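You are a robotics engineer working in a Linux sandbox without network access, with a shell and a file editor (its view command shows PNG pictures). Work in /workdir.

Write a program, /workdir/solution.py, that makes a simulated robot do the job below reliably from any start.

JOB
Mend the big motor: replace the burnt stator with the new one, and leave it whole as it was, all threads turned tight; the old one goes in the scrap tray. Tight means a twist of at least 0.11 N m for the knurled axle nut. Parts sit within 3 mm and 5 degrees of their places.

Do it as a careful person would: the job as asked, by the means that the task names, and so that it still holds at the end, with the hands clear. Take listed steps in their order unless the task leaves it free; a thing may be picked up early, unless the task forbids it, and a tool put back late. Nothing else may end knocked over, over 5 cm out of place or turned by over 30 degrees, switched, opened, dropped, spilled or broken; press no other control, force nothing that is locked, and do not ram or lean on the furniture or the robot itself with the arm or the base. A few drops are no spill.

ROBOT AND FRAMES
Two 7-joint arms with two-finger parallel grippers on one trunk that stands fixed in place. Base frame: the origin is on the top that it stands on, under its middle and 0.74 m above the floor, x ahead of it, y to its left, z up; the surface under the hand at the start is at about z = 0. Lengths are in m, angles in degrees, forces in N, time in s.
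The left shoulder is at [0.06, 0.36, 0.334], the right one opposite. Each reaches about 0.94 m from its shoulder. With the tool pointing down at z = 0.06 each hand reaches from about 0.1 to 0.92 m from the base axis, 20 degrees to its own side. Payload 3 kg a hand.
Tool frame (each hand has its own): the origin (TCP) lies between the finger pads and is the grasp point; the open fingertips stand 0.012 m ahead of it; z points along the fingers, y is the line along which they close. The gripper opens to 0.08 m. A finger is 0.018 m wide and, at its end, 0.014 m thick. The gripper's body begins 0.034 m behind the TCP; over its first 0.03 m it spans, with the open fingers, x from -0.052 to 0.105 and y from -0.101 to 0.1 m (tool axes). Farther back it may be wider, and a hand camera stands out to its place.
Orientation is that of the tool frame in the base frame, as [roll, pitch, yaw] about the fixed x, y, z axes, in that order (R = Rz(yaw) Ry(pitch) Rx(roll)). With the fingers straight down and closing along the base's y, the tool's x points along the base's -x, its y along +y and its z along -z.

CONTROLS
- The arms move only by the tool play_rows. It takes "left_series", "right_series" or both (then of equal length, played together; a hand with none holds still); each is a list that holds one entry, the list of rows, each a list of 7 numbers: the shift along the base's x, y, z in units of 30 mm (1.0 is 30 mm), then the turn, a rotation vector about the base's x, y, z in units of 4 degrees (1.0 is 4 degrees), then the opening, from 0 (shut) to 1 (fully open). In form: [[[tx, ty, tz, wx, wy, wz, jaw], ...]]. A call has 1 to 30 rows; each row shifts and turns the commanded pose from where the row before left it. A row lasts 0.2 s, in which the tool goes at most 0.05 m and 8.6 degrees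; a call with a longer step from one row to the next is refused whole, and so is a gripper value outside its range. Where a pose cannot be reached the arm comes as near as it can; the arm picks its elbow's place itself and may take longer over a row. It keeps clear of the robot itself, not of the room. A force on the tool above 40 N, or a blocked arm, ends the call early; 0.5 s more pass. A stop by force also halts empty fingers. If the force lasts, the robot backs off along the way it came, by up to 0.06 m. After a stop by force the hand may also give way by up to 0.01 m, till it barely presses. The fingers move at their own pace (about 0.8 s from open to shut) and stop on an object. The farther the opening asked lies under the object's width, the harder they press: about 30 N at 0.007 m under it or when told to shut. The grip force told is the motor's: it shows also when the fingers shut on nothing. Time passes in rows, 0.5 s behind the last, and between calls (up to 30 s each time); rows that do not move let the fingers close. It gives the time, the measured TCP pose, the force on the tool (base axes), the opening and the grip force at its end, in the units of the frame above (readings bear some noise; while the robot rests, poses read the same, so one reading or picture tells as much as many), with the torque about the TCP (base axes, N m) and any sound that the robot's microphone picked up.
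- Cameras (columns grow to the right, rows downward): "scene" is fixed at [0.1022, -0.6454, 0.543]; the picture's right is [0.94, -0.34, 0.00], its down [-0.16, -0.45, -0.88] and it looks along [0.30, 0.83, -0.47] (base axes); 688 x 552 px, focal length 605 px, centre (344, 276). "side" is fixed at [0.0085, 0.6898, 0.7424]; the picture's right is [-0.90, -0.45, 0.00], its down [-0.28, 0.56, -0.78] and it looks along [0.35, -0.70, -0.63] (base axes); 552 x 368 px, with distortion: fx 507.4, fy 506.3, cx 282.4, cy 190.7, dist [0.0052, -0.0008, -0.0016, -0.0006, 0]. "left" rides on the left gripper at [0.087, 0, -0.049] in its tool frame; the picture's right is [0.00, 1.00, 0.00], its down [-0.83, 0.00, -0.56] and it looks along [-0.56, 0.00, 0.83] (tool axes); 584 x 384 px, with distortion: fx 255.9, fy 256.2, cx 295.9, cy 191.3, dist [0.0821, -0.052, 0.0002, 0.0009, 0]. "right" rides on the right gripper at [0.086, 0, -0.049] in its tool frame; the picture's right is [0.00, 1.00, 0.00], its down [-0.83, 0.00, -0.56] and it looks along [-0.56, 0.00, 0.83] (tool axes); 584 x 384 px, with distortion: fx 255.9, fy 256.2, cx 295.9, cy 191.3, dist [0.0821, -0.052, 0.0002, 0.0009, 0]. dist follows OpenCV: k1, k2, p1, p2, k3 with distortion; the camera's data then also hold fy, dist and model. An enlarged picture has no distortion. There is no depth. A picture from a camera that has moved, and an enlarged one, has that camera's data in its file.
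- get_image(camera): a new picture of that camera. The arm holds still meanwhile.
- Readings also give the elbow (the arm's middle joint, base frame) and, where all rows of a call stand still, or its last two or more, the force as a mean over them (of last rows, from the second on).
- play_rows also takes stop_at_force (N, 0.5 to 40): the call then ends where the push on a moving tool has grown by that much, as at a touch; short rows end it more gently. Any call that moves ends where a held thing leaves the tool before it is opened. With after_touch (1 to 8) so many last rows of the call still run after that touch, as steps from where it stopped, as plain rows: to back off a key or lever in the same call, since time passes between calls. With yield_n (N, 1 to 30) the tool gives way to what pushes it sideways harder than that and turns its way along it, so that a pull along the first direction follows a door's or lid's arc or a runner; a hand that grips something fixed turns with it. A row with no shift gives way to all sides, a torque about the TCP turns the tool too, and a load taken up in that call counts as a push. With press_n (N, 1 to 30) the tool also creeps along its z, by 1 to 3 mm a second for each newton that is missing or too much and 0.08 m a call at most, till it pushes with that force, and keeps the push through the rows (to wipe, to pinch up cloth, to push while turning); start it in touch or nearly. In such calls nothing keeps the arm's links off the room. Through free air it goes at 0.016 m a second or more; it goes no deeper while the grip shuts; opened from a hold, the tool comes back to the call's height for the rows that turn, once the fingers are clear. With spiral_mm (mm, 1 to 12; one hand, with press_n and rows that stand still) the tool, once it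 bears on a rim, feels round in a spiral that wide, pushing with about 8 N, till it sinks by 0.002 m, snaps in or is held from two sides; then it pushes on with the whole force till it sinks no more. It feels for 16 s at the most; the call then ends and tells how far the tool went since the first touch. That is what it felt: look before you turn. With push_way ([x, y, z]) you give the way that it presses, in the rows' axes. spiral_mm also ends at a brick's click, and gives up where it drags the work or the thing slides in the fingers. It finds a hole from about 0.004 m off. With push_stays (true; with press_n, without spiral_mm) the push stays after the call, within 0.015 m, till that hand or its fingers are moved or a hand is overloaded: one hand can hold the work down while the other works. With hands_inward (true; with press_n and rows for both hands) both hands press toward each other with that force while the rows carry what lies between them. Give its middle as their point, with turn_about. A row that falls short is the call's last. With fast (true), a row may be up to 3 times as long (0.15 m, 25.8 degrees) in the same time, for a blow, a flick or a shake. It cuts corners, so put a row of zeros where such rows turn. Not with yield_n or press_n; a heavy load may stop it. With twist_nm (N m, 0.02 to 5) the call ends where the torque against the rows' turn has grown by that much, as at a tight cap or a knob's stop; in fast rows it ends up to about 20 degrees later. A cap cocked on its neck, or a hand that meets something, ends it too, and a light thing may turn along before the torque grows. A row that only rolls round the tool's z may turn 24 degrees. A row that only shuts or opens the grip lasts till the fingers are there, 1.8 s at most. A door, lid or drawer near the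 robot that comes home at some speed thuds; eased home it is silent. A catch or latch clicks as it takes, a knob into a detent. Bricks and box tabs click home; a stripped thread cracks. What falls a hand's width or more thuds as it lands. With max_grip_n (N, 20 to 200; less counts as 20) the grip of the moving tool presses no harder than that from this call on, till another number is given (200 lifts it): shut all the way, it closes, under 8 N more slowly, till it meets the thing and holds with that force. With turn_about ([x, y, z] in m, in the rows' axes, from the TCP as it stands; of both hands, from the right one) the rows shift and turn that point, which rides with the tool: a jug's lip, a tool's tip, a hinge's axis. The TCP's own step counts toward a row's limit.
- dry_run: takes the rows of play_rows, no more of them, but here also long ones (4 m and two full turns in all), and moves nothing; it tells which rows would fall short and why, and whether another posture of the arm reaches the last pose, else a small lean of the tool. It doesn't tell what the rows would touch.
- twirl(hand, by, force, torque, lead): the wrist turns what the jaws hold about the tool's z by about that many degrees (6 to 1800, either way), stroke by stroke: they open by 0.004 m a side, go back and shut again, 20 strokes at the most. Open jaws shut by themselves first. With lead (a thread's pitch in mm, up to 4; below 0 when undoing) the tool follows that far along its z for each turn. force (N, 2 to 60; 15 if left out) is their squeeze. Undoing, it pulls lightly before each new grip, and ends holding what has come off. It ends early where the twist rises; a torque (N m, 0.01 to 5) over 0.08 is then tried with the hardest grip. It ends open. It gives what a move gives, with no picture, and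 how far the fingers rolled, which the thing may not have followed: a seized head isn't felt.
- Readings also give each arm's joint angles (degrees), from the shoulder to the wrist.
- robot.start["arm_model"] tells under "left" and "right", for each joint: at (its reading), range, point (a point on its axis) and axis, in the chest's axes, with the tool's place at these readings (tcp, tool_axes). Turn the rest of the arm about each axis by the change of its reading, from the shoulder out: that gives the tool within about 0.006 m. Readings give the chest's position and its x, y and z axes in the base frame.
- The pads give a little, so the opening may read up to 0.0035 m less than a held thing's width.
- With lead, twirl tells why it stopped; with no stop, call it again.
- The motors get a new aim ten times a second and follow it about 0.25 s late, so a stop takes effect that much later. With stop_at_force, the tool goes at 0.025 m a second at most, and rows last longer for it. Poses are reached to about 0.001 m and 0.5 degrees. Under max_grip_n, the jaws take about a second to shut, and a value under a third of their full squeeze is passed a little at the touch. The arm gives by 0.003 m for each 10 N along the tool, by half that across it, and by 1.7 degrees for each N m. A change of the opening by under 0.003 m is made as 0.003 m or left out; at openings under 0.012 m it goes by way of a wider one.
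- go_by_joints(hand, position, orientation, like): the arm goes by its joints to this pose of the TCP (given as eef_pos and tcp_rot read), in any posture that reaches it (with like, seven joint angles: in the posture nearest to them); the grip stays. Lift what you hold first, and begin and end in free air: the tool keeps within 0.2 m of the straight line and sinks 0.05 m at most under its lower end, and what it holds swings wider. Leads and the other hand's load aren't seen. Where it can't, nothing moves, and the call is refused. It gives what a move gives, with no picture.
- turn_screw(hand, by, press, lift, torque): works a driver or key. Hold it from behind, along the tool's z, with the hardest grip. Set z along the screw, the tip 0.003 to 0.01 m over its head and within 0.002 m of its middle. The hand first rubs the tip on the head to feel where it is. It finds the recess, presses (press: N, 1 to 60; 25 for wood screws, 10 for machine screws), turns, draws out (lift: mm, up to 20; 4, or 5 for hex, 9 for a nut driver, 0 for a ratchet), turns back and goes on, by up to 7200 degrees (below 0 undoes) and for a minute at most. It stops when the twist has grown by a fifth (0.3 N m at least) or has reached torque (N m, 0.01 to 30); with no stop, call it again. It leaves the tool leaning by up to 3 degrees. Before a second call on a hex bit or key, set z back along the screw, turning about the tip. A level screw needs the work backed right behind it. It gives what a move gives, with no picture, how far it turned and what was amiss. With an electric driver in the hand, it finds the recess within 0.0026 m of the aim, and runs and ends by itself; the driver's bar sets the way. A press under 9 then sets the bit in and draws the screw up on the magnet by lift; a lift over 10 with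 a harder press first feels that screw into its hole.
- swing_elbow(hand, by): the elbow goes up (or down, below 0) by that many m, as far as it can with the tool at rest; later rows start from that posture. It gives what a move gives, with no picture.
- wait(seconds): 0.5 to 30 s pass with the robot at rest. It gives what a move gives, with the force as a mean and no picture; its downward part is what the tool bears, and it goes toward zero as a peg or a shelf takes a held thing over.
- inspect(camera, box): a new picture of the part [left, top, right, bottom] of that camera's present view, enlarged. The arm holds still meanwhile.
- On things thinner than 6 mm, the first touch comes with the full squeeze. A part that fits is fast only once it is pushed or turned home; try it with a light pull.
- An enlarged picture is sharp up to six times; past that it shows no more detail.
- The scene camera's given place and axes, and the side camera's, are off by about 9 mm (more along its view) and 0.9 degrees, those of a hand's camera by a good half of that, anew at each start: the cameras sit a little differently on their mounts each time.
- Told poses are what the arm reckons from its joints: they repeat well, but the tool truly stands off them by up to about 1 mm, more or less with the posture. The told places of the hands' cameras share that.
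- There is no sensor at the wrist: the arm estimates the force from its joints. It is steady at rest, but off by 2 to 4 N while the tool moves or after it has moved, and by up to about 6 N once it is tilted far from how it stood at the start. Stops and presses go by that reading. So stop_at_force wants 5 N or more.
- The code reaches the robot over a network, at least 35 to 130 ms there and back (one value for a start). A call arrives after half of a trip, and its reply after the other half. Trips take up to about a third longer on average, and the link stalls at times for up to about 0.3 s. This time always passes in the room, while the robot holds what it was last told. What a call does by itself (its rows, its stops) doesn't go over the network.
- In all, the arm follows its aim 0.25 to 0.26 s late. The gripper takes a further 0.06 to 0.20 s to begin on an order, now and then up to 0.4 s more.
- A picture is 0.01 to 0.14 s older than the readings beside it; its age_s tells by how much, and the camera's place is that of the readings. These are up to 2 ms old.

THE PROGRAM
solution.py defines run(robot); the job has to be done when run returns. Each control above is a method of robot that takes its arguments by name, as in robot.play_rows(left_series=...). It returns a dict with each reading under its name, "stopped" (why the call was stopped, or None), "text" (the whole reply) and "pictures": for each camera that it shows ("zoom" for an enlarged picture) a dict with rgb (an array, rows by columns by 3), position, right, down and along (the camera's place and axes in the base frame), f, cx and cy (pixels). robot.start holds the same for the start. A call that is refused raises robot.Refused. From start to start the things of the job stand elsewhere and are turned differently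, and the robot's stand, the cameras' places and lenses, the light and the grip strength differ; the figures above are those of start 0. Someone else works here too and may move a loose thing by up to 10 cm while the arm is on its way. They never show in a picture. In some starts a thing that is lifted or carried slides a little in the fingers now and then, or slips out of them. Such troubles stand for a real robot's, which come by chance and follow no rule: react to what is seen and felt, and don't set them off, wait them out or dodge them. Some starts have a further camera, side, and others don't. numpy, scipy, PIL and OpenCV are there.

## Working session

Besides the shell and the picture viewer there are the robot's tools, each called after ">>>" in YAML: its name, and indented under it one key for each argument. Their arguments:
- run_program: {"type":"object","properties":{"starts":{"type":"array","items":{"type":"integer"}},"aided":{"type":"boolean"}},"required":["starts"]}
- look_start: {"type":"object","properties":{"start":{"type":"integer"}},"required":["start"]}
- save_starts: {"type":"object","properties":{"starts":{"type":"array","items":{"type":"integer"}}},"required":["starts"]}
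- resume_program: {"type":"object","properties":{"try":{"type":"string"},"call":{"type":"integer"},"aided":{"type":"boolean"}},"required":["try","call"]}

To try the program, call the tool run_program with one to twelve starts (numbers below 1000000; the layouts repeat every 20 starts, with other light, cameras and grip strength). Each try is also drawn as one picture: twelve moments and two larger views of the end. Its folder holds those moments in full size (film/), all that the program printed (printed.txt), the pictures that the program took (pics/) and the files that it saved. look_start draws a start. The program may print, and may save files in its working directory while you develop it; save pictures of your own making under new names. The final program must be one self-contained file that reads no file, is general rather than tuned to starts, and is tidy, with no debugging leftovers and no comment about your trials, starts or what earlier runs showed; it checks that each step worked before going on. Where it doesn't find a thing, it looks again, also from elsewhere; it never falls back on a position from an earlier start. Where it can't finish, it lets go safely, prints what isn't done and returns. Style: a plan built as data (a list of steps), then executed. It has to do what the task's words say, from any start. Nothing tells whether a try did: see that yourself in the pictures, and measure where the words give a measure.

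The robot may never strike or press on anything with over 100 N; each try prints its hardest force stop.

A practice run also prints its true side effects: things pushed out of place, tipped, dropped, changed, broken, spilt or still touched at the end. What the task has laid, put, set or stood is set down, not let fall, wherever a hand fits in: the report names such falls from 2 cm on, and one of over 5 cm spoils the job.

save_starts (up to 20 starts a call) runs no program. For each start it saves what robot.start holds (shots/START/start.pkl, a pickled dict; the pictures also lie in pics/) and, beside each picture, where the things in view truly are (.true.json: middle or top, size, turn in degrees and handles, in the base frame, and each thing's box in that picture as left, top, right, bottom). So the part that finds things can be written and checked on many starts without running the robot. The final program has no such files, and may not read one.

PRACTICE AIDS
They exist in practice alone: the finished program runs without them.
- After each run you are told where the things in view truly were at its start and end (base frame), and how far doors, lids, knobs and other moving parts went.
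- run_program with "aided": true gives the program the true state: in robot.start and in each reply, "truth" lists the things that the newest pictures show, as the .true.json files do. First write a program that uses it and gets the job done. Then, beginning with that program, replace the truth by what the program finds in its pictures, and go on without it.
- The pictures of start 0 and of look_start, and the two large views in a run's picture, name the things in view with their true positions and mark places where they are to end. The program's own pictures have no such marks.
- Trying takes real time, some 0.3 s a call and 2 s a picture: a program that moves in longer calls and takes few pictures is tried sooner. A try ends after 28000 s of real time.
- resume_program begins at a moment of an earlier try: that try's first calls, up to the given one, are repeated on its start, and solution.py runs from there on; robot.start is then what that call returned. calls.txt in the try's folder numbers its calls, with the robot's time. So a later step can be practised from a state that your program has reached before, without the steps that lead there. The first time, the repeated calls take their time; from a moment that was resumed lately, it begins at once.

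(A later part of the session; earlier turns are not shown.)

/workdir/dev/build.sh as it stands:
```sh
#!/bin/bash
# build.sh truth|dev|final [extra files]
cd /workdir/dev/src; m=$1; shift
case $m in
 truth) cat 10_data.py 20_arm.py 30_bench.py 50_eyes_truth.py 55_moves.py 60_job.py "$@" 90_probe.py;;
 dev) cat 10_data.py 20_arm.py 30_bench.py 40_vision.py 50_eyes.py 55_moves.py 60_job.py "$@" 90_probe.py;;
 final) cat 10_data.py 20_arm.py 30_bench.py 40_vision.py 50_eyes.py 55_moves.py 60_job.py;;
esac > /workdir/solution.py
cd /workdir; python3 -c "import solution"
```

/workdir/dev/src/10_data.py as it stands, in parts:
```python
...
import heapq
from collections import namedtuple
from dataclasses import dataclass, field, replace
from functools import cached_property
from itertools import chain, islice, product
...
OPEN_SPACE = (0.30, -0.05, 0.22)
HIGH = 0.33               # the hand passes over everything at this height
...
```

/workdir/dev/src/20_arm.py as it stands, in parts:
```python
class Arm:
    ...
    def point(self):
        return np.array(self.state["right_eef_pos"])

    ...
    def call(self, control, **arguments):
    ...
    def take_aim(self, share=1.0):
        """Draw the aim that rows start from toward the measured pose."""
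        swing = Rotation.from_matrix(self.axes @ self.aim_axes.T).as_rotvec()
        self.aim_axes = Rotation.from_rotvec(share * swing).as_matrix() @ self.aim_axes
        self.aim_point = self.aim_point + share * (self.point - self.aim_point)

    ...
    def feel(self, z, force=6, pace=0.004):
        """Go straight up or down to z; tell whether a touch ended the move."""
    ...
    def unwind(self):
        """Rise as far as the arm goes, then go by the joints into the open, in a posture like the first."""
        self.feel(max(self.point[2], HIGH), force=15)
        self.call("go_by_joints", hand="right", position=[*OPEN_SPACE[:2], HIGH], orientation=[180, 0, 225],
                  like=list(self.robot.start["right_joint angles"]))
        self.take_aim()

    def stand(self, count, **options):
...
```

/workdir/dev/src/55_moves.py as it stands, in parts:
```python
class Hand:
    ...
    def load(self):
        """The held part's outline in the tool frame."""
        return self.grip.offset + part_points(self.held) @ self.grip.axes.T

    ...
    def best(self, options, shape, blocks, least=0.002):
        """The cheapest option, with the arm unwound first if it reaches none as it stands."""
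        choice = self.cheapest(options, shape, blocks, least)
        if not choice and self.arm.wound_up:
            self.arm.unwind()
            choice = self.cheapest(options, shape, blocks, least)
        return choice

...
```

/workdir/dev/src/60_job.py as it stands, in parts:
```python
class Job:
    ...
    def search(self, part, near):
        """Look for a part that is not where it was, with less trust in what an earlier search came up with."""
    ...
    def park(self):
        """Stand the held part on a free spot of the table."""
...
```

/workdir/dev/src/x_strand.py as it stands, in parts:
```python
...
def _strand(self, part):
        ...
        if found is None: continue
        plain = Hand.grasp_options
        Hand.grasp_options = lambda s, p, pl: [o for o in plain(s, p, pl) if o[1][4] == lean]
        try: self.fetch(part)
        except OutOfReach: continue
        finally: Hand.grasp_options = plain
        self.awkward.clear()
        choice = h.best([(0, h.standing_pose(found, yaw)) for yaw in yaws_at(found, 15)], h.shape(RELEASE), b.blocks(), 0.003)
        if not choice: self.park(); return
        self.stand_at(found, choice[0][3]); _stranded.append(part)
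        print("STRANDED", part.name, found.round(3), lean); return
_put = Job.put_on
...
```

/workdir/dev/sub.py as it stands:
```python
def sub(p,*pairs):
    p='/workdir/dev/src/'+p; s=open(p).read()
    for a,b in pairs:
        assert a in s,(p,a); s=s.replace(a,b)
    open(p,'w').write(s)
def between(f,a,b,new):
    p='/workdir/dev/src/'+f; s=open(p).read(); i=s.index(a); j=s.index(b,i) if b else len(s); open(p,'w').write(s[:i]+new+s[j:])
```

```bash
cd /workdir/runs; echo "== 3"; grep -v dry_run 053_start3/trace.txt | tail -22 | cut -c1-230; grep dry_run 053_start3/trace.txt | tail -420 | cut -d' ' -f3- | sed 's/[0-9.-]\+/N/g; s/\(N, \)\+N/N/g' | cut -c1-170 | sort | uniq -c | sort -rn | head -8; echo "== stops"; grep -h -B3 "passed its limit" 053_start8/trace.txt 053_start16/trace.txt | cut -c1-300
```

```text
== 3
 499 t= 819.4 play_rows play<move<travel<stand_at                    p=[0.1826, -0.0488, 0.1002] r=[179.9, 20.0, 65.1] F=[-1.0, 1.4, -2.2] Mz=-0.03 gap=0.0402 g=37.8 q=[82, 2, -14, 154, 2, 43, -178]  
 500 t= 823.8 play_rows play<move<travel<stand_at                    p=[0.0514, 0.1666, 0.1009] r=[-179.8, 20.0, -59.8] F=[1.1, -1.0, 0.6] Mz=-0.04 gap=0.0398 g=37.7 q=[102, 18, -6, 136, 60, 11, -81]  
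 501 t= 825.2 play_rows play<move<travel<stand_at                    p=[0.0514, 0.166, 0.0506] r=[-179.9, 20.0, -60.3] F=[0.9, -0.6, 1.7] Mz=-0.02 gap=0.0398 g=38.2 q=[97, 27, 0, 132, 74, 7, -95]  
 502 t= 827.7 play_rows play<feel<set_down<stand_at                  p=[0.0519, 0.1653, 0.0237] r=[-179.9, 20.0, -60.3] F=[0.8, -0.2, 2.2] Mz=0.04 gap=0.0398 g=37.7 q=[94, 31, 3, 128, 81, 5, -103] stopped in row 9 (right hand): th
 503 t= 829.1 play_rows stand<set_gap<let_go<set_down                p=[0.0519, 0.1652, 0.0236] r=[-179.9, 20.0, -60.3] F=[0.7, 0.8, 1.4] Mz=0.06 gap=0.0488 g=0.1 q=[94, 31, 3, 128, 81, 5, -103]  
 504 t= 830.7 play_rows play<move<let_go<set_down                    p=[0.0517, 0.1652, 0.0687] r=[-179.9, 20.0, -60.3] F=[1.2, -0.9, 0.3] Mz=-0.09 gap=0.0488 g=0.0 q=[98, 24, -1, 134, 68, 8, -90]  
 532 t= 835.5 play_rows play<move<travel<hover_over                  p=[0.0519, 0.1655, 0.0696] r=[-179.9, 20.0, -60.2] F=[0.7, -0.5, -0.1] Mz=-0.06 gap=0.0488 g=0.1 q=[98, 23, -1, 134, 68, 8, -89]  
 533 t= 836.7 play_rows play<move<travel<hover_over                  p=[0.0518, 0.1654, 0.0697] r=[-179.9, 20.0, -63.2] F=[1.3, -0.2, -0.3] Mz=-0.03 gap=0.0488 g=0.1 q=[98, 24, -1, 134, 69, 7, -87]  
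 534 inspect 
 535 t= 838.4 play_rows stand<set_gap<lower_round<reach_round        p=[0.052, 0.1654, 0.0701] r=[-179.9, 20.0, -63.1] F=[1.6, -0.1, 1.6] Mz=0.04 gap=0.0577 g=0.1 q=[98, 23, -1, 134, 69, 7, -87]  
 536 t= 840.1 play_rows play<move<lower_round<reach_round            p=[0.0517, 0.164, 0.0362] r=[-179.9, 20.1, -63.6] F=[-0.3, -1.0, 0.6] Mz=-0.08 gap=0.0577 g=0.1 q=[102, 29, -4, 130, 83, 8, -99]  
 537 t= 841.9 play_rows play<feel<lower_round<reach_round            p=[0.0518, 0.1645, 0.0211] r=[-179.9, 20.0, -63.6] F=[0.9, -0.3, 0.7] Mz=-0.07 gap=0.0577 g=0.1 q=[101, 32, -3, 128, 87, 7, -103]  
 538 t= 843.5 play_rows stand<set_gap<shut_on<fetch                  p=[0.0514, 0.1641, 0.0212] r=[-179.9, 20.0, -63.6] F=[0.1, 0.2, 0.4] Mz=-0.05 gap=0.0402 g=37.3 q=[101, 32, -3, 128, 87, 7, -104]  
 539 t= 844.9 play_rows play<feel<lift<fetch                         p=[0.0516, 0.1642, 0.0365] r=[-179.9, 20.1, -63.5] F=[0.5, -0.1, 0.5] Mz=-0.02 gap=0.0402 g=37.5 q=[102, 29, -4, 130, 83, 8, -99]  
 940 t= 907.2 play_rows play<feel<let_down<attempt                   p=[0.0515, 0.1643, 0.021] r=[-179.9, 20.1, -63.6] F=[-0.3, -0.7, 2.0] Mz=0.01 gap=0.0402 g=37.6 q=[100, 32, -2, 128, 87, 7, -104] stopped in row 6 (right hand): 
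 941 t= 908.6 play_rows stand<set_gap<back_off<let_down              p=[0.0515, 0.1643, 0.021] r=[-179.9, 20.1, -63.6] F=[-0.2, -0.2, 1.8] Mz=0.01 gap=0.0491 g=0.0 q=[100, 32, -2, 128, 87, 7, -104]  
 942 t= 911.6 play_rows play<feel<back_off<let_down                  p=[0.0511, 0.1645, 0.0642] r=[-179.9, 20.1, -63.6] F=[0.2, -2.0, 0.8] Mz=-0.05 gap=0.0491 g=0.1 q=[106, 25, -8, 133, 75, 9, -91]  
 943 t= 912.4 play_rows play<feel<back_off<let_down                  p=[0.0512, 0.1645, 0.0641] r=[-179.9, 20.1, -63.6] F=[0.1, -2.0, 0.8] Mz=-0.06 gap=0.0491 g=0.1 q=[106, 25, -8, 133, 76, 9, -91]  
 949 t= 917.6 play_rows play<feel<unwind<back_off                    p=[0.0511, 0.1638, 0.1405] r=[-179.8, 20.1, -63.5] F=[0.2, 0.0, 0.9] Mz=-0.08 gap=0.0491 g=0.0 q=[111, 12, -16, 140, 50, 13, -68]  
 950 t= 918.4 play_rows play<feel<unwind<back_off                    p=[0.0512, 0.1639, 0.1405] r=[-179.8, 20.1, -63.6] F=[0.1, 0.1, 0.9] Mz=-0.07 gap=0.0491 g=0.1 q=[111, 12, -16, 140, 50, 13, -68]  
 951 t= 919.2 play_rows play<feel<unwind<back_off                    p=[0.0512, 0.1639, 0.1405] r=[-179.8, 20.1, -63.6] F=[0.1, 0.2, 0.9] Mz=-0.08 gap=0.0491 g=0.1 q=[111, 12, -16, 140, 50, 13, -68]  
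 952 t= 921.9 go_by_joints unwind<back_off<let_down<attempt             p=[0.3004, -0.0499, 0.3301] r=[179.9, 0.0, -134.8] F=[-1.1, 1.8, 0.6] Mz=0.05 gap=0.0491 g=0.0 q=[42, -27, 9, 146, 5, 61, 2]  
    405 dry_run row N (row N: the arm would meet the robot's body; short by N m and N degrees; another posture of the arm reaches the last pose)
     13 dry_run row N (row N: the arm would meet the robot's body; short by N m and N degrees; no clear posture reaches the last pose from here; it does with the tool turned by [
      2 dry_run 
== stops
1744 t= 720.5 play_rows play<move<travel<stand_at                    p=[0.2992, -0.0502, 0.2203] r=[-180.0, -46.7, 55.1] F=[-1.0, 0.4, 2.0] Mz=-0.17 gap=0.015 g=38.5 q=[-83, 30, 119, 160, -142, 12, -65]  
1745 t= 722.1 play_rows play<move<travel<stand_at                    p=[0.2999, -0.0502, 0.2205] r=[179.9, -47.0, 75.0] F=[-1.5, 0.1, 1.5] Mz=-0.12 gap=0.015 g=38.5 q=[-69, 37, 98, 154, -149, 0, -84]  
1746 t= 726.0 play_rows play<move<travel<stand_at                    p=[0.3365, 0.4447, 0.2199] r=[179.9, -46.9, 75.1] F=[-0.9, -1.1, 2.1] Mz=-0.06 gap=0.015 g=39.1 q=[33, 66, 55, 73, -85, 24, -140]  
1747 t= 727.8 play_rows play<move<travel<stand_at                    p=[0.3381, 0.4448, 0.0824] r=[-180.0, -46.9, 75.0] F=[0.4, 0.9, 1.5] Mz=0.03 gap=0.015 g=38.9 q=[39, 79, 47, 62, -94, 16, -134] stopped in row 7 (right hand): the force on the tool passed its limit at 40 N (the readings are from af
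--
 582 inspect 
 583 t= 920.7 play_rows play<move<mount<bring                        p=[0.2911, 0.0762, 0.1298] r=[179.7, -0.1, -90.0] F=[1.9, 0.0, 0.8] Mz=0.16 gap=0.0187 g=38.5 q=[-46, -34, 110, 135, 49, 43, -62]  
 584 t= 924.7 play_rows play<feel<slide_down<mount                   p=[0.2918, 0.0771, 0.0751] r=[179.8, -0.1, -90.0] F=[1.8, 0.4, 3.9] Mz=-0.08 gap=0.0187 g=38.3 q=[-54, -39, 121, 133, 58, 39, -67]  
 585 t= 925.7 play_rows stand<set_gap<let_go<mount                   p=[0.2915, 0.077, 0.0752] r=[179.8, -0.1, -90.0] F=[2.5, -0.2, -0.6] Mz=-0.01 gap=0.0277 g=0.0 q=[-54, -39, 121, 133, 58, 39, -67] stopped in row 1 (right hand): the force on the tool passed its limit at 40 N (the readings are from
```

```bash
cd /workdir/runs; grep -v dry_run 053_start16/trace.txt | sed -n '/^ 5[5-9][0-9] /p' | cut -c1-215; grep -n "585" 053_start16/calls.txt; python3 - <<'E'
import pickle
s=pickle.load(open('053_start16/shots.pkl','rb'))
for e in s:
    if 570<e['n']<600: print(e['n'], e['path'][1:5], {k:v for k,v in e['state'].items() if k in('right_elbow','right_eef_pos')})
E
```

```text
 551 t= 877.5 play_rows play<move<travel<hover_over                  p=[0.2274, -0.2509, 0.0698] r=[179.9, -19.9, -180.0] F=[1.2, -1.9, -2.1] Mz=-0.18 gap=0.027 g=0.0 q=[-38, -32, 86, 173, 65, 51, -18]  
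 552 t= 879.4 play_rows play<move<travel<hover_over                  p=[0.2274, -0.2508, 0.0698] r=[179.9, -47.1, -169.9] F=[1.5, -2.4, -2.8] Mz=-0.26 gap=0.027 g=0.1 q=[-75, -32, 110, 157, 42, 72, -21]  
 553 inspect 
 554 t= 881.2 play_rows stand<set_gap<lower_round<reach_round        p=[0.2273, -0.2508, 0.0697] r=[179.9, -47.0, -169.9] F=[1.4, -2.4, -2.8] Mz=-0.26 gap=0.0353 g=0.1 q=[-75, -32, 110, 157, 42, 72, -21]  
 555 t= 882.6 play_rows play<move<lower_round<reach_round            p=[0.228, -0.2508, 0.03] r=[179.9, -47.1, -169.9] F=[1.2, -2.1, -1.5] Mz=-0.57 gap=0.0353 g=0.0 q=[-84, -38, 122, 154, 49, 70, -25]  
 556 t= 884.3 play_rows play<feel<lower_round<reach_round            p=[0.2277, -0.2504, 0.0163] r=[179.9, -47.0, -169.9] F=[2.6, -1.7, 0.2] Mz=-0.52 gap=0.0353 g=0.1 q=[-87, -41, 126, 153, 51, 69, -27]  
 557 t= 885.9 play_rows stand<set_gap<shut_on<fetch                  p=[0.2276, -0.2503, 0.0163] r=[179.9, -47.0, -169.9] F=[2.5, -1.7, 0.2] Mz=-0.51 gap=0.0184 g=37.6 q=[-87, -41, 126, 153, 51, 69, -27]  
 558 t= 887.4 play_rows play<feel<lift<fetch                         p=[0.2277, -0.2504, 0.0317] r=[179.9, -47.0, -169.9] F=[0.2, -2.3, -3.9] Mz=-0.45 gap=0.0184 g=38.4 q=[-84, -38, 122, 154, 49, 70, -25]  
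 561 t= 890.5 play_rows play<move<travel<stand_at                    p=[0.2278, -0.2505, 0.0457] r=[179.9, -47.0, -169.9] F=[1.4, -2.2, -2.7] Mz=-0.78 gap=0.0184 g=38.0 q=[-81, -36, 118, 155, 46, 71, -24]  
 562 t= 893.1 play_rows play<move<travel<stand_at                    p=[0.4913, -0.2172, 0.0464] r=[-179.9, -46.9, 139.8] F=[0.5, -1.8, -2.6] Mz=-0.18 gap=0.0184 g=37.9 q=[-122, -52, 125, 116, 65, 93, 3]  
 563 t= 896.1 play_rows play<feel<set_down<stand_at                  p=[0.4908, -0.2166, 0.0159] r=[-179.9, -46.8, 139.9] F=[2.2, -0.6, 2.1] Mz=0.04 gap=0.0184 g=37.7 q=[-124, -56, 128, 115, 68, 92, 1] stopped in ro
 564 t= 897.6 play_rows stand<set_gap<let_go<set_down                p=[0.4908, -0.2166, 0.0158] r=[-179.9, -46.8, 139.9] F=[2.3, -0.7, 1.1] Mz=0.04 gap=0.0274 g=0.1 q=[-124, -56, 128, 115, 68, 92, 1]  
 565 t= 899.2 play_rows play<move<let_go<set_down                    p=[0.4908, -0.2167, 0.0609] r=[-179.9, -46.8, 139.9] F=[1.9, -1.0, -2.3] Mz=-0.16 gap=0.0274 g=0.1 q=[-121, -51, 123, 117, 65, 94, 3]  
 566 inspect 
 569 t= 901.4 play_rows play<move<travel<hover_over                  p=[0.491, -0.2168, 0.0699] r=[-179.9, -46.8, 139.9] F=[2.4, -0.6, -3.4] Mz=-0.12 gap=0.0274 g=0.0 q=[-120, -50, 122, 117, 64, 95, 4]  
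 570 t= 903.8 play_rows play<move<travel<hover_over                  p=[0.4916, -0.2166, 0.0704] r=[-179.7, 0.0, 140.1] F=[0.6, 0.4, -1.5] Mz=0.09 gap=0.0274 g=0.1 q=[-83, -53, 109, 138, 75, 51, 9]  
 571 inspect 
 572 t= 905.7 play_rows stand<set_gap<lower_round<reach_round        p=[0.4916, -0.2164, 0.0704] r=[-179.7, -0.1, 140.1] F=[0.5, 0.3, -1.5] Mz=0.1 gap=0.0356 g=0.0 q=[-83, -53, 109, 138, 75, 51, 9]  
 573 t= 907.4 play_rows play<move<lower_round<reach_round            p=[0.491, -0.2166, 0.0296] r=[-179.7, -0.1, 140.1] F=[0.7, -1.1, -0.7] Mz=-0.06 gap=0.0356 g=0.1 q=[-88, -56, 116, 136, 80, 49, 7]  
 574 t= 909.2 play_rows play<feel<lower_round<reach_round            p=[0.491, -0.2162, 0.0126] r=[-179.7, -0.1, 140.1] F=[-1.6, -1.2, 0.7] Mz=-0.12 gap=0.0353 g=0.0 q=[-89, -57, 118, 135, 83, 48, 6]  
 575 t= 910.6 play_rows stand<set_gap<shut_on<fetch                  p=[0.491, -0.2164, 0.0126] r=[179.8, -0.3, 140.1] F=[-0.8, -1.4, 0.8] Mz=-0.08 gap=0.0187 g=37.8 q=[-89, -57, 119, 135, 83, 48, 5]  
 576 t= 912.1 play_rows play<feel<lift<fetch                         p=[0.4909, -0.2172, 0.0273] r=[179.8, -0.3, 140.1] F=[0.0, 0.2, -3.1] Mz=0.08 gap=0.0187 g=38.2 q=[-88, -56, 116, 136, 81, 48, 6]  
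 577 inspect 
 580 t= 914.5 play_rows play<move<travel<mount                       p=[0.4906, -0.217, 0.1379] r=[-179.8, 0.0, 140.1] F=[1.4, 0.1, -3.3] Mz=-0.02 gap=0.0187 g=38.3 q=[-75, -48, 96, 140, 65, 55, 14]  
 581 t= 919.1 play_rows play<move<travel<mount                       p=[0.2904, 0.0767, 0.1378] r=[179.8, -0.1, -90.4] F=[2.1, -1.3, -2.5] Mz=-0.02 gap=0.0187 g=38.0 q=[-44, -33, 108, 135, 48, 44, -61]  
 582 inspect 
 583 t= 920.7 play_rows play<move<mount<bring                        p=[0.2911, 0.0762, 0.1298] r=[179.7, -0.1, -90.0] F=[1.9, 0.0, 0.8] Mz=0.16 gap=0.0187 g=38.5 q=[-46, -34, 110, 135, 49, 43, -62]  
 584 t= 924.7 play_rows play<feel<slide_down<mount                   p=[0.2918, 0.0771, 0.0751] r=[179.8, -0.1, -90.0] F=[1.8, 0.4, 3.9] Mz=-0.08 gap=0.0187 g=38.3 q=[-54, -39, 121, 133, 58, 39, -67]  
 585 t= 925.7 play_rows stand<set_gap<let_go<mount                   p=[0.2915, 0.077, 0.0752] r=[179.8, -0.1, -90.0] F=[2.5, -0.2, -0.6] Mz=-0.01 gap=0.0277 g=0.0 q=[-54, -39, 121, 133, 58, 39, -67] stopped in row 
 586 t= 927.5 play_rows play<move<let_go<mount                       p=[0.2918, 0.0769, 0.1424] r=[179.8, 0.0, -90.0] F=[1.6, -2.0, -2.7] Mz=0.09 gap=0.0277 g=0.1 q=[-44, -33, 108, 135, 47, 44, -61]  
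 587 inspect 
 590 t= 930.0 play_rows play<move<travel<hover_over                  p=[0.2378, -0.0243, 0.1418] r=[179.7, 0.0, -75.3] F=[0.8, 2.2, -0.5] Mz=0.04 gap=0.0277 g=0.1 q=[-11, -25, 81, 156, 45, 36, -74]  
 591 t= 931.7 play_rows play<move<travel<hover_over                  p=[0.2379, -0.0249, 0.0711] r=[-179.9, -0.4, -74.8] F=[0.9, 0.4, 1.7] Mz=0.31 gap=0.0277 g=0.2 q=[-45, -22, 119, 154, 55, 23, -82]  
 592 inspect 
 593 t= 933.5 play_rows stand<set_gap<lower_round<reach_round        p=[0.2379, -0.025, 0.0711] r=[-179.9, -0.3, -74.8] F=[1.0, 0.5, 1.7] Mz=0.3 gap=0.0396 g=0.1 q=[-45, -22, 119, 154, 55, 23, -82]  
 594 t= 935.2 play_rows play<move<lower_round<reach_round            p=[0.2379, -0.0247, 0.0305] r=[179.9, 0.2, -74.8] F=[-0.9, 2.1, -0.4] Mz=0.07 gap=0.0396 g=0.1 q=[-57, -29, 133, 150, 69, 22, -93]  
 595 t= 937.0 play_rows play<feel<lower_round<reach_round            p=[0.2382, -0.025, 0.0142] r=[179.9, 0.2, -74.8] F=[-0.5, -0.6, -1.4] Mz=0.1 gap=0.0396 g=0.1 q=[-60, -32, 137, 148, 74, 22, -97]  
 596 t= 938.5 play_rows stand<set_gap<shut_on<fetch                  p=[0.2382, -0.025, 0.0141] r=[179.9, 0.2, -74.8] F=[0.0, -0.8, -1.7] Mz=0.05 gap=0.0227 g=38.2 q=[-60, -32, 137, 148, 74, 22, -97]  
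 597 t= 939.9 play_rows play<feel<lift<fetch                         p=[0.2382, -0.025, 0.0298] r=[179.9, 0.2, -74.8] F=[0.6, -0.7, -2.9] Mz=-0.15 gap=0.0227 g=38.7 q=[-57, -29, 133, 150, 70, 22, -93]  
 598 inspect 
585:585 925.7 s play_rows
571 ['close', 'measure', '_m', 'look_at'] {'right_eef_pos': [0.4916, -0.2166, 0.0704], 'right_elbow': [0.1061, -0.0839, 0.5019]}
577 ['close', 'in_hand', '_h', 'check_grip'] {'right_eef_pos': [0.4909, -0.2172, 0.0273], 'right_elbow': [0.1261, -0.0751, 0.4799]}
582 ['close', 'in_hand', '_h', 'check_grip'] {'right_eef_pos': [0.2904, 0.0767, 0.1378], 'right_elbow': [-0.0261, -0.166, 0.582]}
587 ['close', 'measure', '_m', 'look_at'] {'right_eef_pos': [0.2918, 0.0769, 0.1424], 'right_elbow': [-0.025, -0.169, 0.585]}
592 ['close', 'measure', '_m', 'look_at'] {'right_eef_pos': [0.2379, -0.0249, 0.0711], 'right_elbow': [-0.0011, -0.1969, 0.6099]}
598 ['close', 'in_hand', '_h', 'check_grip'] {'right_eef_pos': [0.2382, -0.025, 0.0298], 'right_elbow': [-0.0009, -0.155, 0.5811]}
```

```bash
cd /workdir/runs; python3 - <<'E'
import re,glob
for d in sorted(glob.glob('051_*')+glob.glob('048_*')+glob.glob('053_*')):
    L=[l for l in open(d+'/trace.txt') if 'q=[' in l]
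    Q=[eval(re.search(r'q=(\[.*?\])',l).group(1)) for l in L]
    lg=[q for l,q in zip(L,Q) if 'move<let_go' in l]
    print(d,'q3 start',Q[0][2],'range',min(q[2] for q in Q),max(q[2] for q in Q),'at let_go',min(q[2] for q in lg),max(q[2] for q in lg),'q1 min',min(q[0] for q in Q),'unwinds',sum('go_by_joints unwind' in l for l in L))
E
```

```text
048_start110 q3 start -5 range -5 151 at let_go 22 124 q1 min -82 unwinds 0
048_start111 q3 start 4 range 4 72 at let_go 25 52 q1 min -2 unwinds 0
048_start112 q3 start 4 range -32 90 at let_go 14 57 q1 min -11 unwinds 0
048_start113 q3 start 4 range 4 151 at let_go 28 128 q1 min -82 unwinds 0
048_start115 q3 start 5 range -6 68 at let_go 1 52 q1 min -16 unwinds 0
048_start116 q3 start 5 range 5 146 at let_go 24 130 q1 min -74 unwinds 0
048_start118 q3 start 4 range 3 145 at let_go 5 134 q1 min -83 unwinds 0
048_start119 q3 start 5 range -23 58 at let_go 7 42 q1 min 6 unwinds 0
048_start122 q3 start 4 range -24 74 at let_go 17 46 q1 min -9 unwinds 0
048_start126 q3 start 5 range -19 71 at let_go 15 49 q1 min 8 unwinds 0
048_start134 q3 start 0 range 0 164 at let_go 122 147 q1 min -98 unwinds 0
048_start137 q3 start 5 range -8 54 at let_go 16 40 q1 min 14 unwinds 0
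051_start120 q3 start 5 range -23 64 at let_go 14 47 q1 min 8 unwinds 0
051_start121 q3 start 6 range 6 74 at let_go 26 53 q1 min -13 unwinds 0
051_start123 q3 start 4 range 4 71 at let_go 21 46 q1 min -1 unwinds 0
051_start124 q3 start 6 range -23 67 at let_go 13 45 q1 min -10 unwinds 0
051_start125 q3 start 4 range -23 68 at let_go 13 42 q1 min -1 unwinds 0
051_start127 q3 start 4 range 4 76 at let_go 29 59 q1 min -13 unwinds 0
051_start128 q3 start 5 range -13 60 at let_go 13 41 q1 min 18 unwinds 0
051_start129 q3 start 4 range 4 99 at let_go 28 52 q1 min -38 unwinds 0
051_start131 q3 start 4 range 4 71 at let_go 28 55 q1 min -5 unwinds 0
051_start146 q3 start 5 range -16 71 at let_go 19 49 q1 min 10 unwinds 0
051_start154 q3 start -1 range -1 164 at let_go 118 150 q1 min -98 unwinds 0
051_start157 q3 start 5 range -8 54 at let_go 17 40 q1 min 18 unwinds 0
053_start11 q3 start 5 range 5 110 at let_go 26 71 q1 min -38 unwinds 0
053_start13 q3 start 5 range 5 71 at let_go 26 49 q1 min -7 unwinds 0
053_start14 q3 start -1 range -1 128 at let_go 15 86 q1 min -70 unwinds 0
053_start16 q3 start 4 range 4 151 at let_go 38 146 q1 min -124 unwinds 0
053_start18 q3 start 4 range 4 105 at let_go 29 80 q1 min -67 unwinds 0
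053_start2 q3 start 5 range -21 91 at let_go 12 75 q1 min -45 unwinds 0
053_start3 q3 start 5 range -114 152 at let_go -1 134 q1 min -117 unwinds 1
053_start6 q3 start 5 range -8 72 at let_go 18 50 q1 min 2 unwinds 0
053_start8 q3 start 4 range 4 164 at let_go 21 139 q1 min -92 unwinds 0
053_start9 q3 start 5 range 5 138 at let_go 30 66 q1 min -62 unwinds 0
```

```bash
cd /workdir/dev; python3 - <<'E'
from sub import sub
sub('10_data.py',
('''from collections import namedtuple
''','''from collections import namedtuple
from contextlib import suppress
'''))
sub('20_arm.py',
('''        """Rise as far as the arm goes, then go by the joints into the open, in a posture like the first."""
        self.feel(max(self.point[2], HIGH), force=15)
        self.call("go_by_joints", hand="right", position=[*OPEN_SPACE[:2], HIGH], orientation=[180, 0, 225],
                  like=list(self.robot.start["right_joint angles"]))
        self.take_aim()
''','''        """Rise as far as the arm goes, then try to go by the joints into the open, in a posture like the first."""
        self.feel(max(self.point[2], HIGH), force=15)
        for yaw in (225, 180, 270):
            with suppress(self.robot.Refused):
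                self.call("go_by_joints", hand="right", position=[*OPEN_SPACE[:2], HIGH], orientation=[180, 0, yaw],
                          like=list(self.robot.start["right_joint angles"]))
                break
        self.take_aim()
'''))
sub('55_moves.py',
('''        if not choice and self.arm.wound_up:
''','''        if not choice and (self.arm.wound_up or self.held):
'''))
sub('x_strand.py',
('''        if not choice: self.park(); return
''','''        if not choice: self.park(); return
        _stranded.append(part); _stranded.pop()
'''))
E
sed -i '/_stranded.append(part); _stranded.pop()/d' src/x_strand.py
./build.sh dev x_strand.py
```

```text
(no output)
```

>>> run_program:
  starts: [6,3,0,1,4,5,7,10,12,15,17,19]

```text
start 6: the program ran to its end; ended at 1206 s after 761 calls; force stops 0; side effects: none; picture: runs/054_start6/film.png
truly, at the start (base frame, m): new stator middle [0.098, -0.04, 0.007], turned -47.0 degrees; motor bell middle [0.191, 0.178, 0.07], turned -90.0 degrees; large black propeller middle [0.191, 0.178, 0.108], turned -90.0 degrees; lift scrap top [0.225, -0.014, 0.004], turned -84.0 degrees; motor leaflet middle [0.432, 0.133, 0.133], turned -81.0 degrees
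truly, at the end (base frame, m): new stator middle [0.191, 0.177, 0.056], turned 60.0 degrees; motor bell middle [0.191, 0.178, 0.07], turned -89.0 degrees; red spacer middle [0.191, 0.177, 0.092], turned -36.0 degrees; knurled axle nut middle [0.191, 0.178, 0.105], turned 74.0 degrees; large black propeller middle [0.419, -0.231, 0.024], turned -143.0 degrees; burnt stator middle [0.226, -0.014, 0.011], turned -120.0 degrees; lift scrap top [0.225, -0.014, 0.004], turned -84.0 degrees; motor leaflet middle [0.432, 0.133, 0.133], turned -81.0 degrees
19 stopped: Unfinished('the propeller is nowhere to be seen')
calls 758, pictures 126, real 813 s, cpu 286 s

start 3: the program ran to its end; ended at 1113 s after 1088 calls; force stops 0; side effects: none; picture: runs/054_start3/film.png
truly, at the start (base frame, m): new stator middle [0.183, -0.047, 0.007], turned -156.0 degrees; motor bell middle [0.241, 0.128, 0.07], turned -90.0 degrees; large black propeller middle [0.241, 0.127, 0.108], turned -90.0 degrees; lift scrap top [0.17, -0.157, 0.004], turned -78.0 degrees; motor leaflet middle [0.539, 0.212, 0.133], turned -96.0 degrees
truly, at the end (base frame, m): new stator middle [0.241, 0.127, 0.056], turned -180.0 degrees; motor bell middle [0.241, 0.128, 0.07], turned -92.0 degrees; large black propeller middle [0.241, 0.128, 0.108], turned -90.0 degrees; burnt stator middle [0.172, -0.159, 0.011], turned -148.0 degrees; lift scrap top [0.17, -0.157, 0.004], turned -78.0 degrees; scrap tray middle [0.17, -0.157, 0.014], turned -78.0 degrees; main board middle [0.276, -0.443, 0.019], turned -2.0 degrees
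14 STRANDED brass collar [0.035 0.085 0.   ] -20
14 BACK brass collar calls 55 askew 1
17 the arm fell short
18 STRANDED knurled nut [0.384 0.431 0.   ] 47
18 BACK knurled nut calls 204 askew 1
calls 1088, pictures 82, real 607 s, cpu 62 s

start 0: the program ran to its end; ended at 1083 s after 1209 calls; force stops 0; side effects: none; picture: runs/054_start0/film.png
truly, at the start (base frame, m): new stator middle [0.271, 0.042, 0.007], turned 165.0 degrees; motor bell middle [0.291, 0.178, 0.07], turned -90.0 degrees; large black propeller middle [0.291, 0.178, 0.108], turned -90.0 degrees; lift scrap top [0.259, -0.157, 0.004], turned -65.0 degrees; motor leaflet middle [0.582, 0.191, 0.133], turned -82.0 degrees
truly, at the end (base frame, m): new stator middle [0.291, 0.178, 0.056], turned 179.0 degrees; motor bell middle [0.291, 0.178, 0.07], turned -91.0 degrees; large black propeller middle [0.291, 0.178, 0.108], turned -90.0 degrees; burnt stator middle [0.26, -0.157, 0.011], turned -86.0 degrees; lift scrap top [0.259, -0.157, 0.004], turned -65.0 degrees; scrap tray middle [0.259, -0.157, 0.014], turned -65.0 degrees; main board middle [0.326, -0.392, 0.019], turned -2.0 degrees; motor leaflet middle [0.582, 0.191, 0.133], turned -82.0 degrees
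14 the arm was stopped in row 7 (right hand): the arm was blocked; the commanded pose is now the measured one
15 STRANDED bearing [-0.002  0.151  0.   ] -20
15 BACK bearing calls 147 askew 1
18 knurled nut: it slipped out of the fingers
calls 1209, pictures 88, real 651 s, cpu 67 s

start 1: the program ran to its end; ended at 955 s after 734 calls; force stops 0; side effects: none; picture: runs/054_start1/film.png
truly, at the start (base frame, m): new stator middle [0.31, -0.095, 0.007], turned 17.0 degrees; motor bell middle [0.291, 0.078, 0.07], turned -90.0 degrees; large black propeller middle [0.291, 0.077, 0.108], turned -90.0 degrees; lift scrap top [0.173, -0.12, 0.004], turned -106.0 degrees; motor leaflet middle [0.59, -0.021, 0.133], turned -95.0 degrees
truly, at the end (base frame, m): new stator middle [0.291, 0.077, 0.056], turned 90.0 degrees; motor bell middle [0.291, 0.077, 0.07], turned -124.0 degrees; large black propeller middle [0.291, 0.077, 0.108], turned -90.0 degrees; burnt stator middle [0.174, -0.12, 0.011], turned -105.0 degrees; lift scrap top [0.173, -0.12, 0.004], turned -106.0 degrees; scrap tray middle [0.173, -0.12, 0.014], turned -106.0 degrees; motor leaflet middle [0.59, -0.021, 0.133], turned -95.0 degrees
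13 STRANDED new stator [0.133 0.003 0.   ] -20
13 BACK new stator calls 40 askew 1
16 STRANDED bell [ 0.224 -0.263  0.   ] 47
16 BACK bell calls 133 askew 1
calls 734, pictures 80, real 479 s, cpu 44 s

start 4: the program ran to its end; ended at 879 s after 1082 calls; force stops 0; side effects: none; picture: runs/054_start4/film.png
truly, at the start (base frame, m): new stator middle [0.374, 0.044, 0.007], turned 27.0 degrees; motor bell middle [0.291, 0.178, 0.07], turned -90.0 degrees; large black propeller middle [0.291, 0.178, 0.108], turned -90.0 degrees; lift scrap top [0.19, 0.036, 0.004], turned 67.0 degrees; motor leaflet middle [0.574, 0.272, 0.133], turned -97.0 degrees
truly, at the end (base frame, m): new stator middle [0.291, 0.177, 0.056], turned 0.0 degrees; brass collar middle [0.181, 1.041, 0.01], turned 99.0 degrees; ball bearing middle [0.417, -0.022, 0.004], turned -95.0 degrees; motor bell middle [0.491, -0.058, 0.02], turned -101.0 degrees; red spacer middle [0.385, 0.146, 0.007], turned -163.0 degrees; knurled axle nut middle [0.306, 0.048, 0.006], turned -154.0 degrees; large black propeller middle [0.147, 0.162, 0.024], turned -120.0 degrees; burnt stator middle [0.191, 0.035, 0.011], turned -113.0 degrees; lift scrap top [0.19, 0.036, 0.004], turned 67.0 degrees; scrap tray middle [0.19, 0.036, 0.014], turned 67.0 degrees
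9 bell: it slipped out of the fingers
14 STRANDED brass collar [0.312 0.403 0.   ] 20
14 brass collar: the arm was stopped in row 4 (right hand): the arm was blocked (forearm on something outside); t
14 brass collar: the hand did not get down round it
14 brass collar: it slipped out of the fingers
14 stopped: Unfinished('the brass collar is nowhere to be seen')
calls 1082, pictures 97, real 725 s, cpu 161 s

start 5: the program ran to its end; ended at 886 s after 702 calls; force stops 0; side effects: none; picture: runs/054_start5/film.png
truly, at the start (base frame, m): new stator middle [0.27, 0.046, 0.007], turned -171.0 degrees; motor bell middle [0.291, 0.178, 0.07], turned -90.0 degrees; large black propeller middle [0.291, 0.177, 0.108], turned -90.0 degrees; lift scrap top [0.254, -0.089, 0.004], turned -124.0 degrees; motor leaflet middle [0.494, 0.169, 0.133], turned -95.0 degrees
truly, at the end (base frame, m): new stator middle [0.291, 0.177, 0.056], turned 150.0 degrees; motor bell middle [0.291, 0.178, 0.07], turned -91.0 degrees; large black propeller middle [0.291, 0.178, 0.108], turned -90.0 degrees; burnt stator middle [0.255, -0.089, 0.011], turned -53.0 degrees; lift scrap top [0.254, -0.089, 0.004], turned -124.0 degrees; scrap tray middle [0.254, -0.089, 0.014], turned -124.0 degrees; motor leaflet middle [0.494, 0.169, 0.133], turned -95.0 degrees; main board middle [0.326, -0.393, 0.019], turned -2.0 degrees
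calls 702, pictures 74, real 473 s, cpu 43 s

start 7: the program ran to its end; ended at 1218 s after 980 calls; force stops 0; side effects: none; picture: runs/054_start7/film.png
truly, at the start (base frame, m): new stator middle [0.246, 0.199, 0.007], turned -68.0 degrees; motor bell middle [0.291, 0.078, 0.07], turned -90.0 degrees; large black propeller middle [0.291, 0.077, 0.108], turned -90.0 degrees; lift scrap top [0.291, -0.17, 0.004], turned 78.0 degrees; motor leaflet middle [0.561, 0.057, 0.133], turned -110.0 degrees; scrap tray middle [0.291, -0.17, 0.014], turned 78.0 degrees
truly, at the end (base frame, m): new stator middle [0.291, 0.078, 0.056], turned 0.0 degrees; motor bell middle [0.29, 0.078, 0.07], turned 31.0 degrees; large black propeller middle [0.29, 0.078, 0.108], turned -90.0 degrees; burnt stator middle [0.291, -0.17, 0.011], turned 168.0 degrees; lift scrap top [0.291, -0.17, 0.004], turned 78.0 degrees; scrap tray middle [0.291, -0.17, 0.014], turned 78.0 degrees; motor leaflet middle [0.561, 0.057, 0.133], turned -110.0 degrees; main board middle [0.326, -0.493, 0.019], turned -2.0 degrees
9 bell: it slipped out of the fingers
11 brass collar: it slipped out of the fingers
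14 STRANDED brass collar [0.137 0.226 0.   ] 36
14 BACK brass collar calls 89 askew 1
16 STRANDED bell [ 0.078 -0.146  0.   ] 20
16 BACK bell calls 135 askew 1
18 knurled nut: the fingers shut to 0.0000 m
calls 980, pictures 103, real 725 s, cpu 141 s

start 10: the program ran to its end; ended at 961 s after 492 calls; force stops 0; side effects: none; picture: runs/054_start10/film.png
truly, at the start (base frame, m): new stator middle [0.197, 0.014, 0.007], turned 17.0 degrees; motor bell middle [0.241, 0.128, 0.07], turned -90.0 degrees; large black propeller middle [0.241, 0.127, 0.108], turned -90.0 degrees; lift scrap top [0.339, -0.14, 0.004], turned -79.0 degrees; motor leaflet middle [0.52, 0.211, 0.133], turned -81.0 degrees; scrap tray middle [0.339, -0.14, 0.014], turned -79.0 degrees
truly, at the end (base frame, m): new stator middle [0.241, 0.127, 0.056], turned 120.0 degrees; motor bell middle [0.241, 0.127, 0.07], turned -91.0 degrees; large black propeller middle [0.241, 0.127, 0.108], turned -90.0 degrees; burnt stator middle [0.339, -0.14, 0.011], turned -144.0 degrees; lift scrap top [0.339, -0.14, 0.004], turned -79.0 degrees; scrap tray middle [0.339, -0.14, 0.014], turned -79.0 degrees; motor leaflet middle [0.52, 0.211, 0.133], turned -81.0 degrees; main board middle [0.276, -0.443, 0.019], turned -2.0 degrees
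12 burnt stator: it slipped out of the fingers
17 STRANDED red spacer [0.066 0.075 0.   ] 36
17 BACK red spacer calls 40 askew 1
calls 492, pictures 83, real 437 s, cpu 48 s

start 12: the program ran to its end; ended at 1062 s after 1635 calls; force stops 0; side effects: none; picture: runs/054_start12/film.png
truly, at the start (base frame, m): new stator middle [0.33, 0.057, 0.007], turned 31.0 degrees; motor bell middle [0.241, 0.178, 0.07], turned -90.0 degrees; large black propeller middle [0.241, 0.177, 0.108], turned -90.0 degrees; lift scrap top [0.268, -0.074, 0.004], turned -133.0 degrees; motor leaflet middle [0.536, 0.159, 0.133], turned -85.0 degrees; scrap tray middle [0.268, -0.074, 0.014], turned -133.0 degrees
truly, at the end (base frame, m): new stator middle [0.241, 0.177, 0.056], turned 30.0 degrees; motor bell middle [0.241, 0.178, 0.07], turned -90.0 degrees; large black propeller middle [0.241, 0.178, 0.108], turned -90.0 degrees; burnt stator middle [0.27, -0.074, 0.011], turned -87.0 degrees; lift scrap top [0.268, -0.074, 0.004], turned -133.0 degrees; scrap tray middle [0.268, -0.074, 0.014], turned -133.0 degrees; motor leaflet middle [0.536, 0.159, 0.133], turned -85.0 degrees
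15 STRANDED bearing [ 0.17  -0.161  0.   ] 20
15 BACK bearing calls 190 askew 1
16 STRANDED bell [ 0.146 -0.142  0.   ] 20
16 BACK bell calls 148 askew 1
calls 1635, pictures 80, real 698 s, cpu 73 s

start 15: the program ran to its end; ended at 1107 s after 984 calls; force stops 0; side effects: none; picture: runs/054_start15/film.png
truly, at the start (base frame, m): new stator middle [0.124, -0.051, 0.007], turned 111.0 degrees; motor bell middle [0.291, 0.128, 0.07], turned -90.0 degrees; large black propeller middle [0.291, 0.127, 0.108], turned -90.0 degrees; lift scrap top [0.268, -0.135, 0.004], turned -125.0 degrees; motor leaflet middle [0.547, 0.033, 0.133], turned -74.0 degrees
truly, at the end (base frame, m): new stator middle [0.291, 0.127, 0.056], turned -180.0 degrees; motor bell middle [0.291, 0.127, 0.07], turned -91.0 degrees; large black propeller middle [0.291, 0.127, 0.108], turned -90.0 degrees; burnt stator middle [0.267, -0.136, 0.011], turned -123.0 degrees; lift scrap top [0.268, -0.135, 0.004], turned -125.0 degrees; scrap tray middle [0.268, -0.135, 0.014], turned -125.0 degrees; motor leaflet middle [0.547, 0.033, 0.133], turned -74.0 degrees; main board middle [0.326, -0.443, 0.019], turned -2.0 degrees
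14 STRANDED brass collar [0.363 0.433 0.   ] -20
14 brass collar: something lies where it was to stand
14 BACK brass collar calls 301 askew 1
15 STRANDED bearing [0.47  0.294 0.   ] 47
15 BACK bearing calls 91 askew 1
calls 984, pictures 86, real 584 s, cpu 61 s

start 17: the program ran to its end; ended at 730 s after 943 calls; force stops 0; side effects: none; picture: runs/054_start17/film.png
truly, at the start (base frame, m): new stator middle [0.124, 0.126, 0.007], turned -16.0 degrees; motor bell middle [0.291, 0.278, 0.07], turned -90.0 degrees; large black propeller middle [0.291, 0.278, 0.108], turned -90.0 degrees; lift scrap top [0.234, 0.033, 0.004], turned 158.0 degrees; motor leaflet middle [0.595, 0.194, 0.133], turned -90.0 degrees
truly, at the end (base frame, m): new stator middle [0.036, 0.201, 0.007], turned -94.0 degrees; brass collar middle [0.354, -0.026, 0.004], turned -100.0 degrees; ball bearing middle [0.307, 0.118, 0.004], turned -120.0 degrees; motor bell middle [0.185, 0.203, 0.02], turned -100.0 degrees; red spacer middle [0.306, 0.178, 0.007], turned -60.0 degrees; knurled axle nut middle [0.253, 0.168, 0.006], turned -154.0 degrees; large black propeller middle [0.401, 0.141, 0.024], turned -100.0 degrees; burnt stator middle [0.236, 0.032, 0.011], turned 4.0 degrees; lift scrap top [0.234, 0.033, 0.004], turned 158.0 degrees; motor leaflet middle [0.595, 0.194, 0.133], turned -90.0 degrees
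3 the arm was stopped in row 11 (left hand): the arm was blocked (arm near the other arm); the commanded pose is
13 STRANDED new stator [0.036 0.202 0.   ] -20
13 new stator: it slipped out of the fingers
13 new stator: the arm fell short
13 stopped: Unfinished('the new stator is nowhere to be seen')
calls 943, pictures 76, real 556 s, cpu 98 s

start 19: the program ran to its end; ended at 1024 s after 807 calls; force stops 0; side effects: none; picture: runs/054_start19/film.png
truly, at the start (base frame, m): new stator middle [0.331, 0.057, 0.007], turned -137.0 degrees; motor bell middle [0.291, 0.228, 0.07], turned -90.0 degrees; large black propeller middle [0.291, 0.227, 0.108], turned -90.0 degrees; lift scrap top [0.168, -0.025, 0.004], turned -75.0 degrees; motor leaflet middle [0.548, 0.256, 0.133], turned -85.0 degrees
truly, at the end (base frame, m): new stator middle [0.291, 0.227, 0.056], turned 90.0 degrees; motor bell middle [0.291, 0.228, 0.07], turned -89.0 degrees; large black propeller middle [0.291, 0.228, 0.108], turned -90.0 degrees; burnt stator middle [0.168, -0.025, 0.011], turned -70.0 degrees; lift scrap top [0.168, -0.025, 0.004], turned -75.0 degrees; scrap tray middle [0.168, -0.025, 0.014], turned -75.0 degrees; motor leaflet middle [0.548, 0.256, 0.133], turned -85.0 degrees
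7 knurled nut: it slipped out of the fingers
13 STRANDED new stator [0.263 0.444 0.   ] -20
13 BACK new stator calls 161 askew 1
14 STRANDED brass collar [-0.015  0.115  0.   ] 20
14 BACK brass collar calls 78 askew 1
calls 807, pictures 84, real 546 s, cpu 55 s
```

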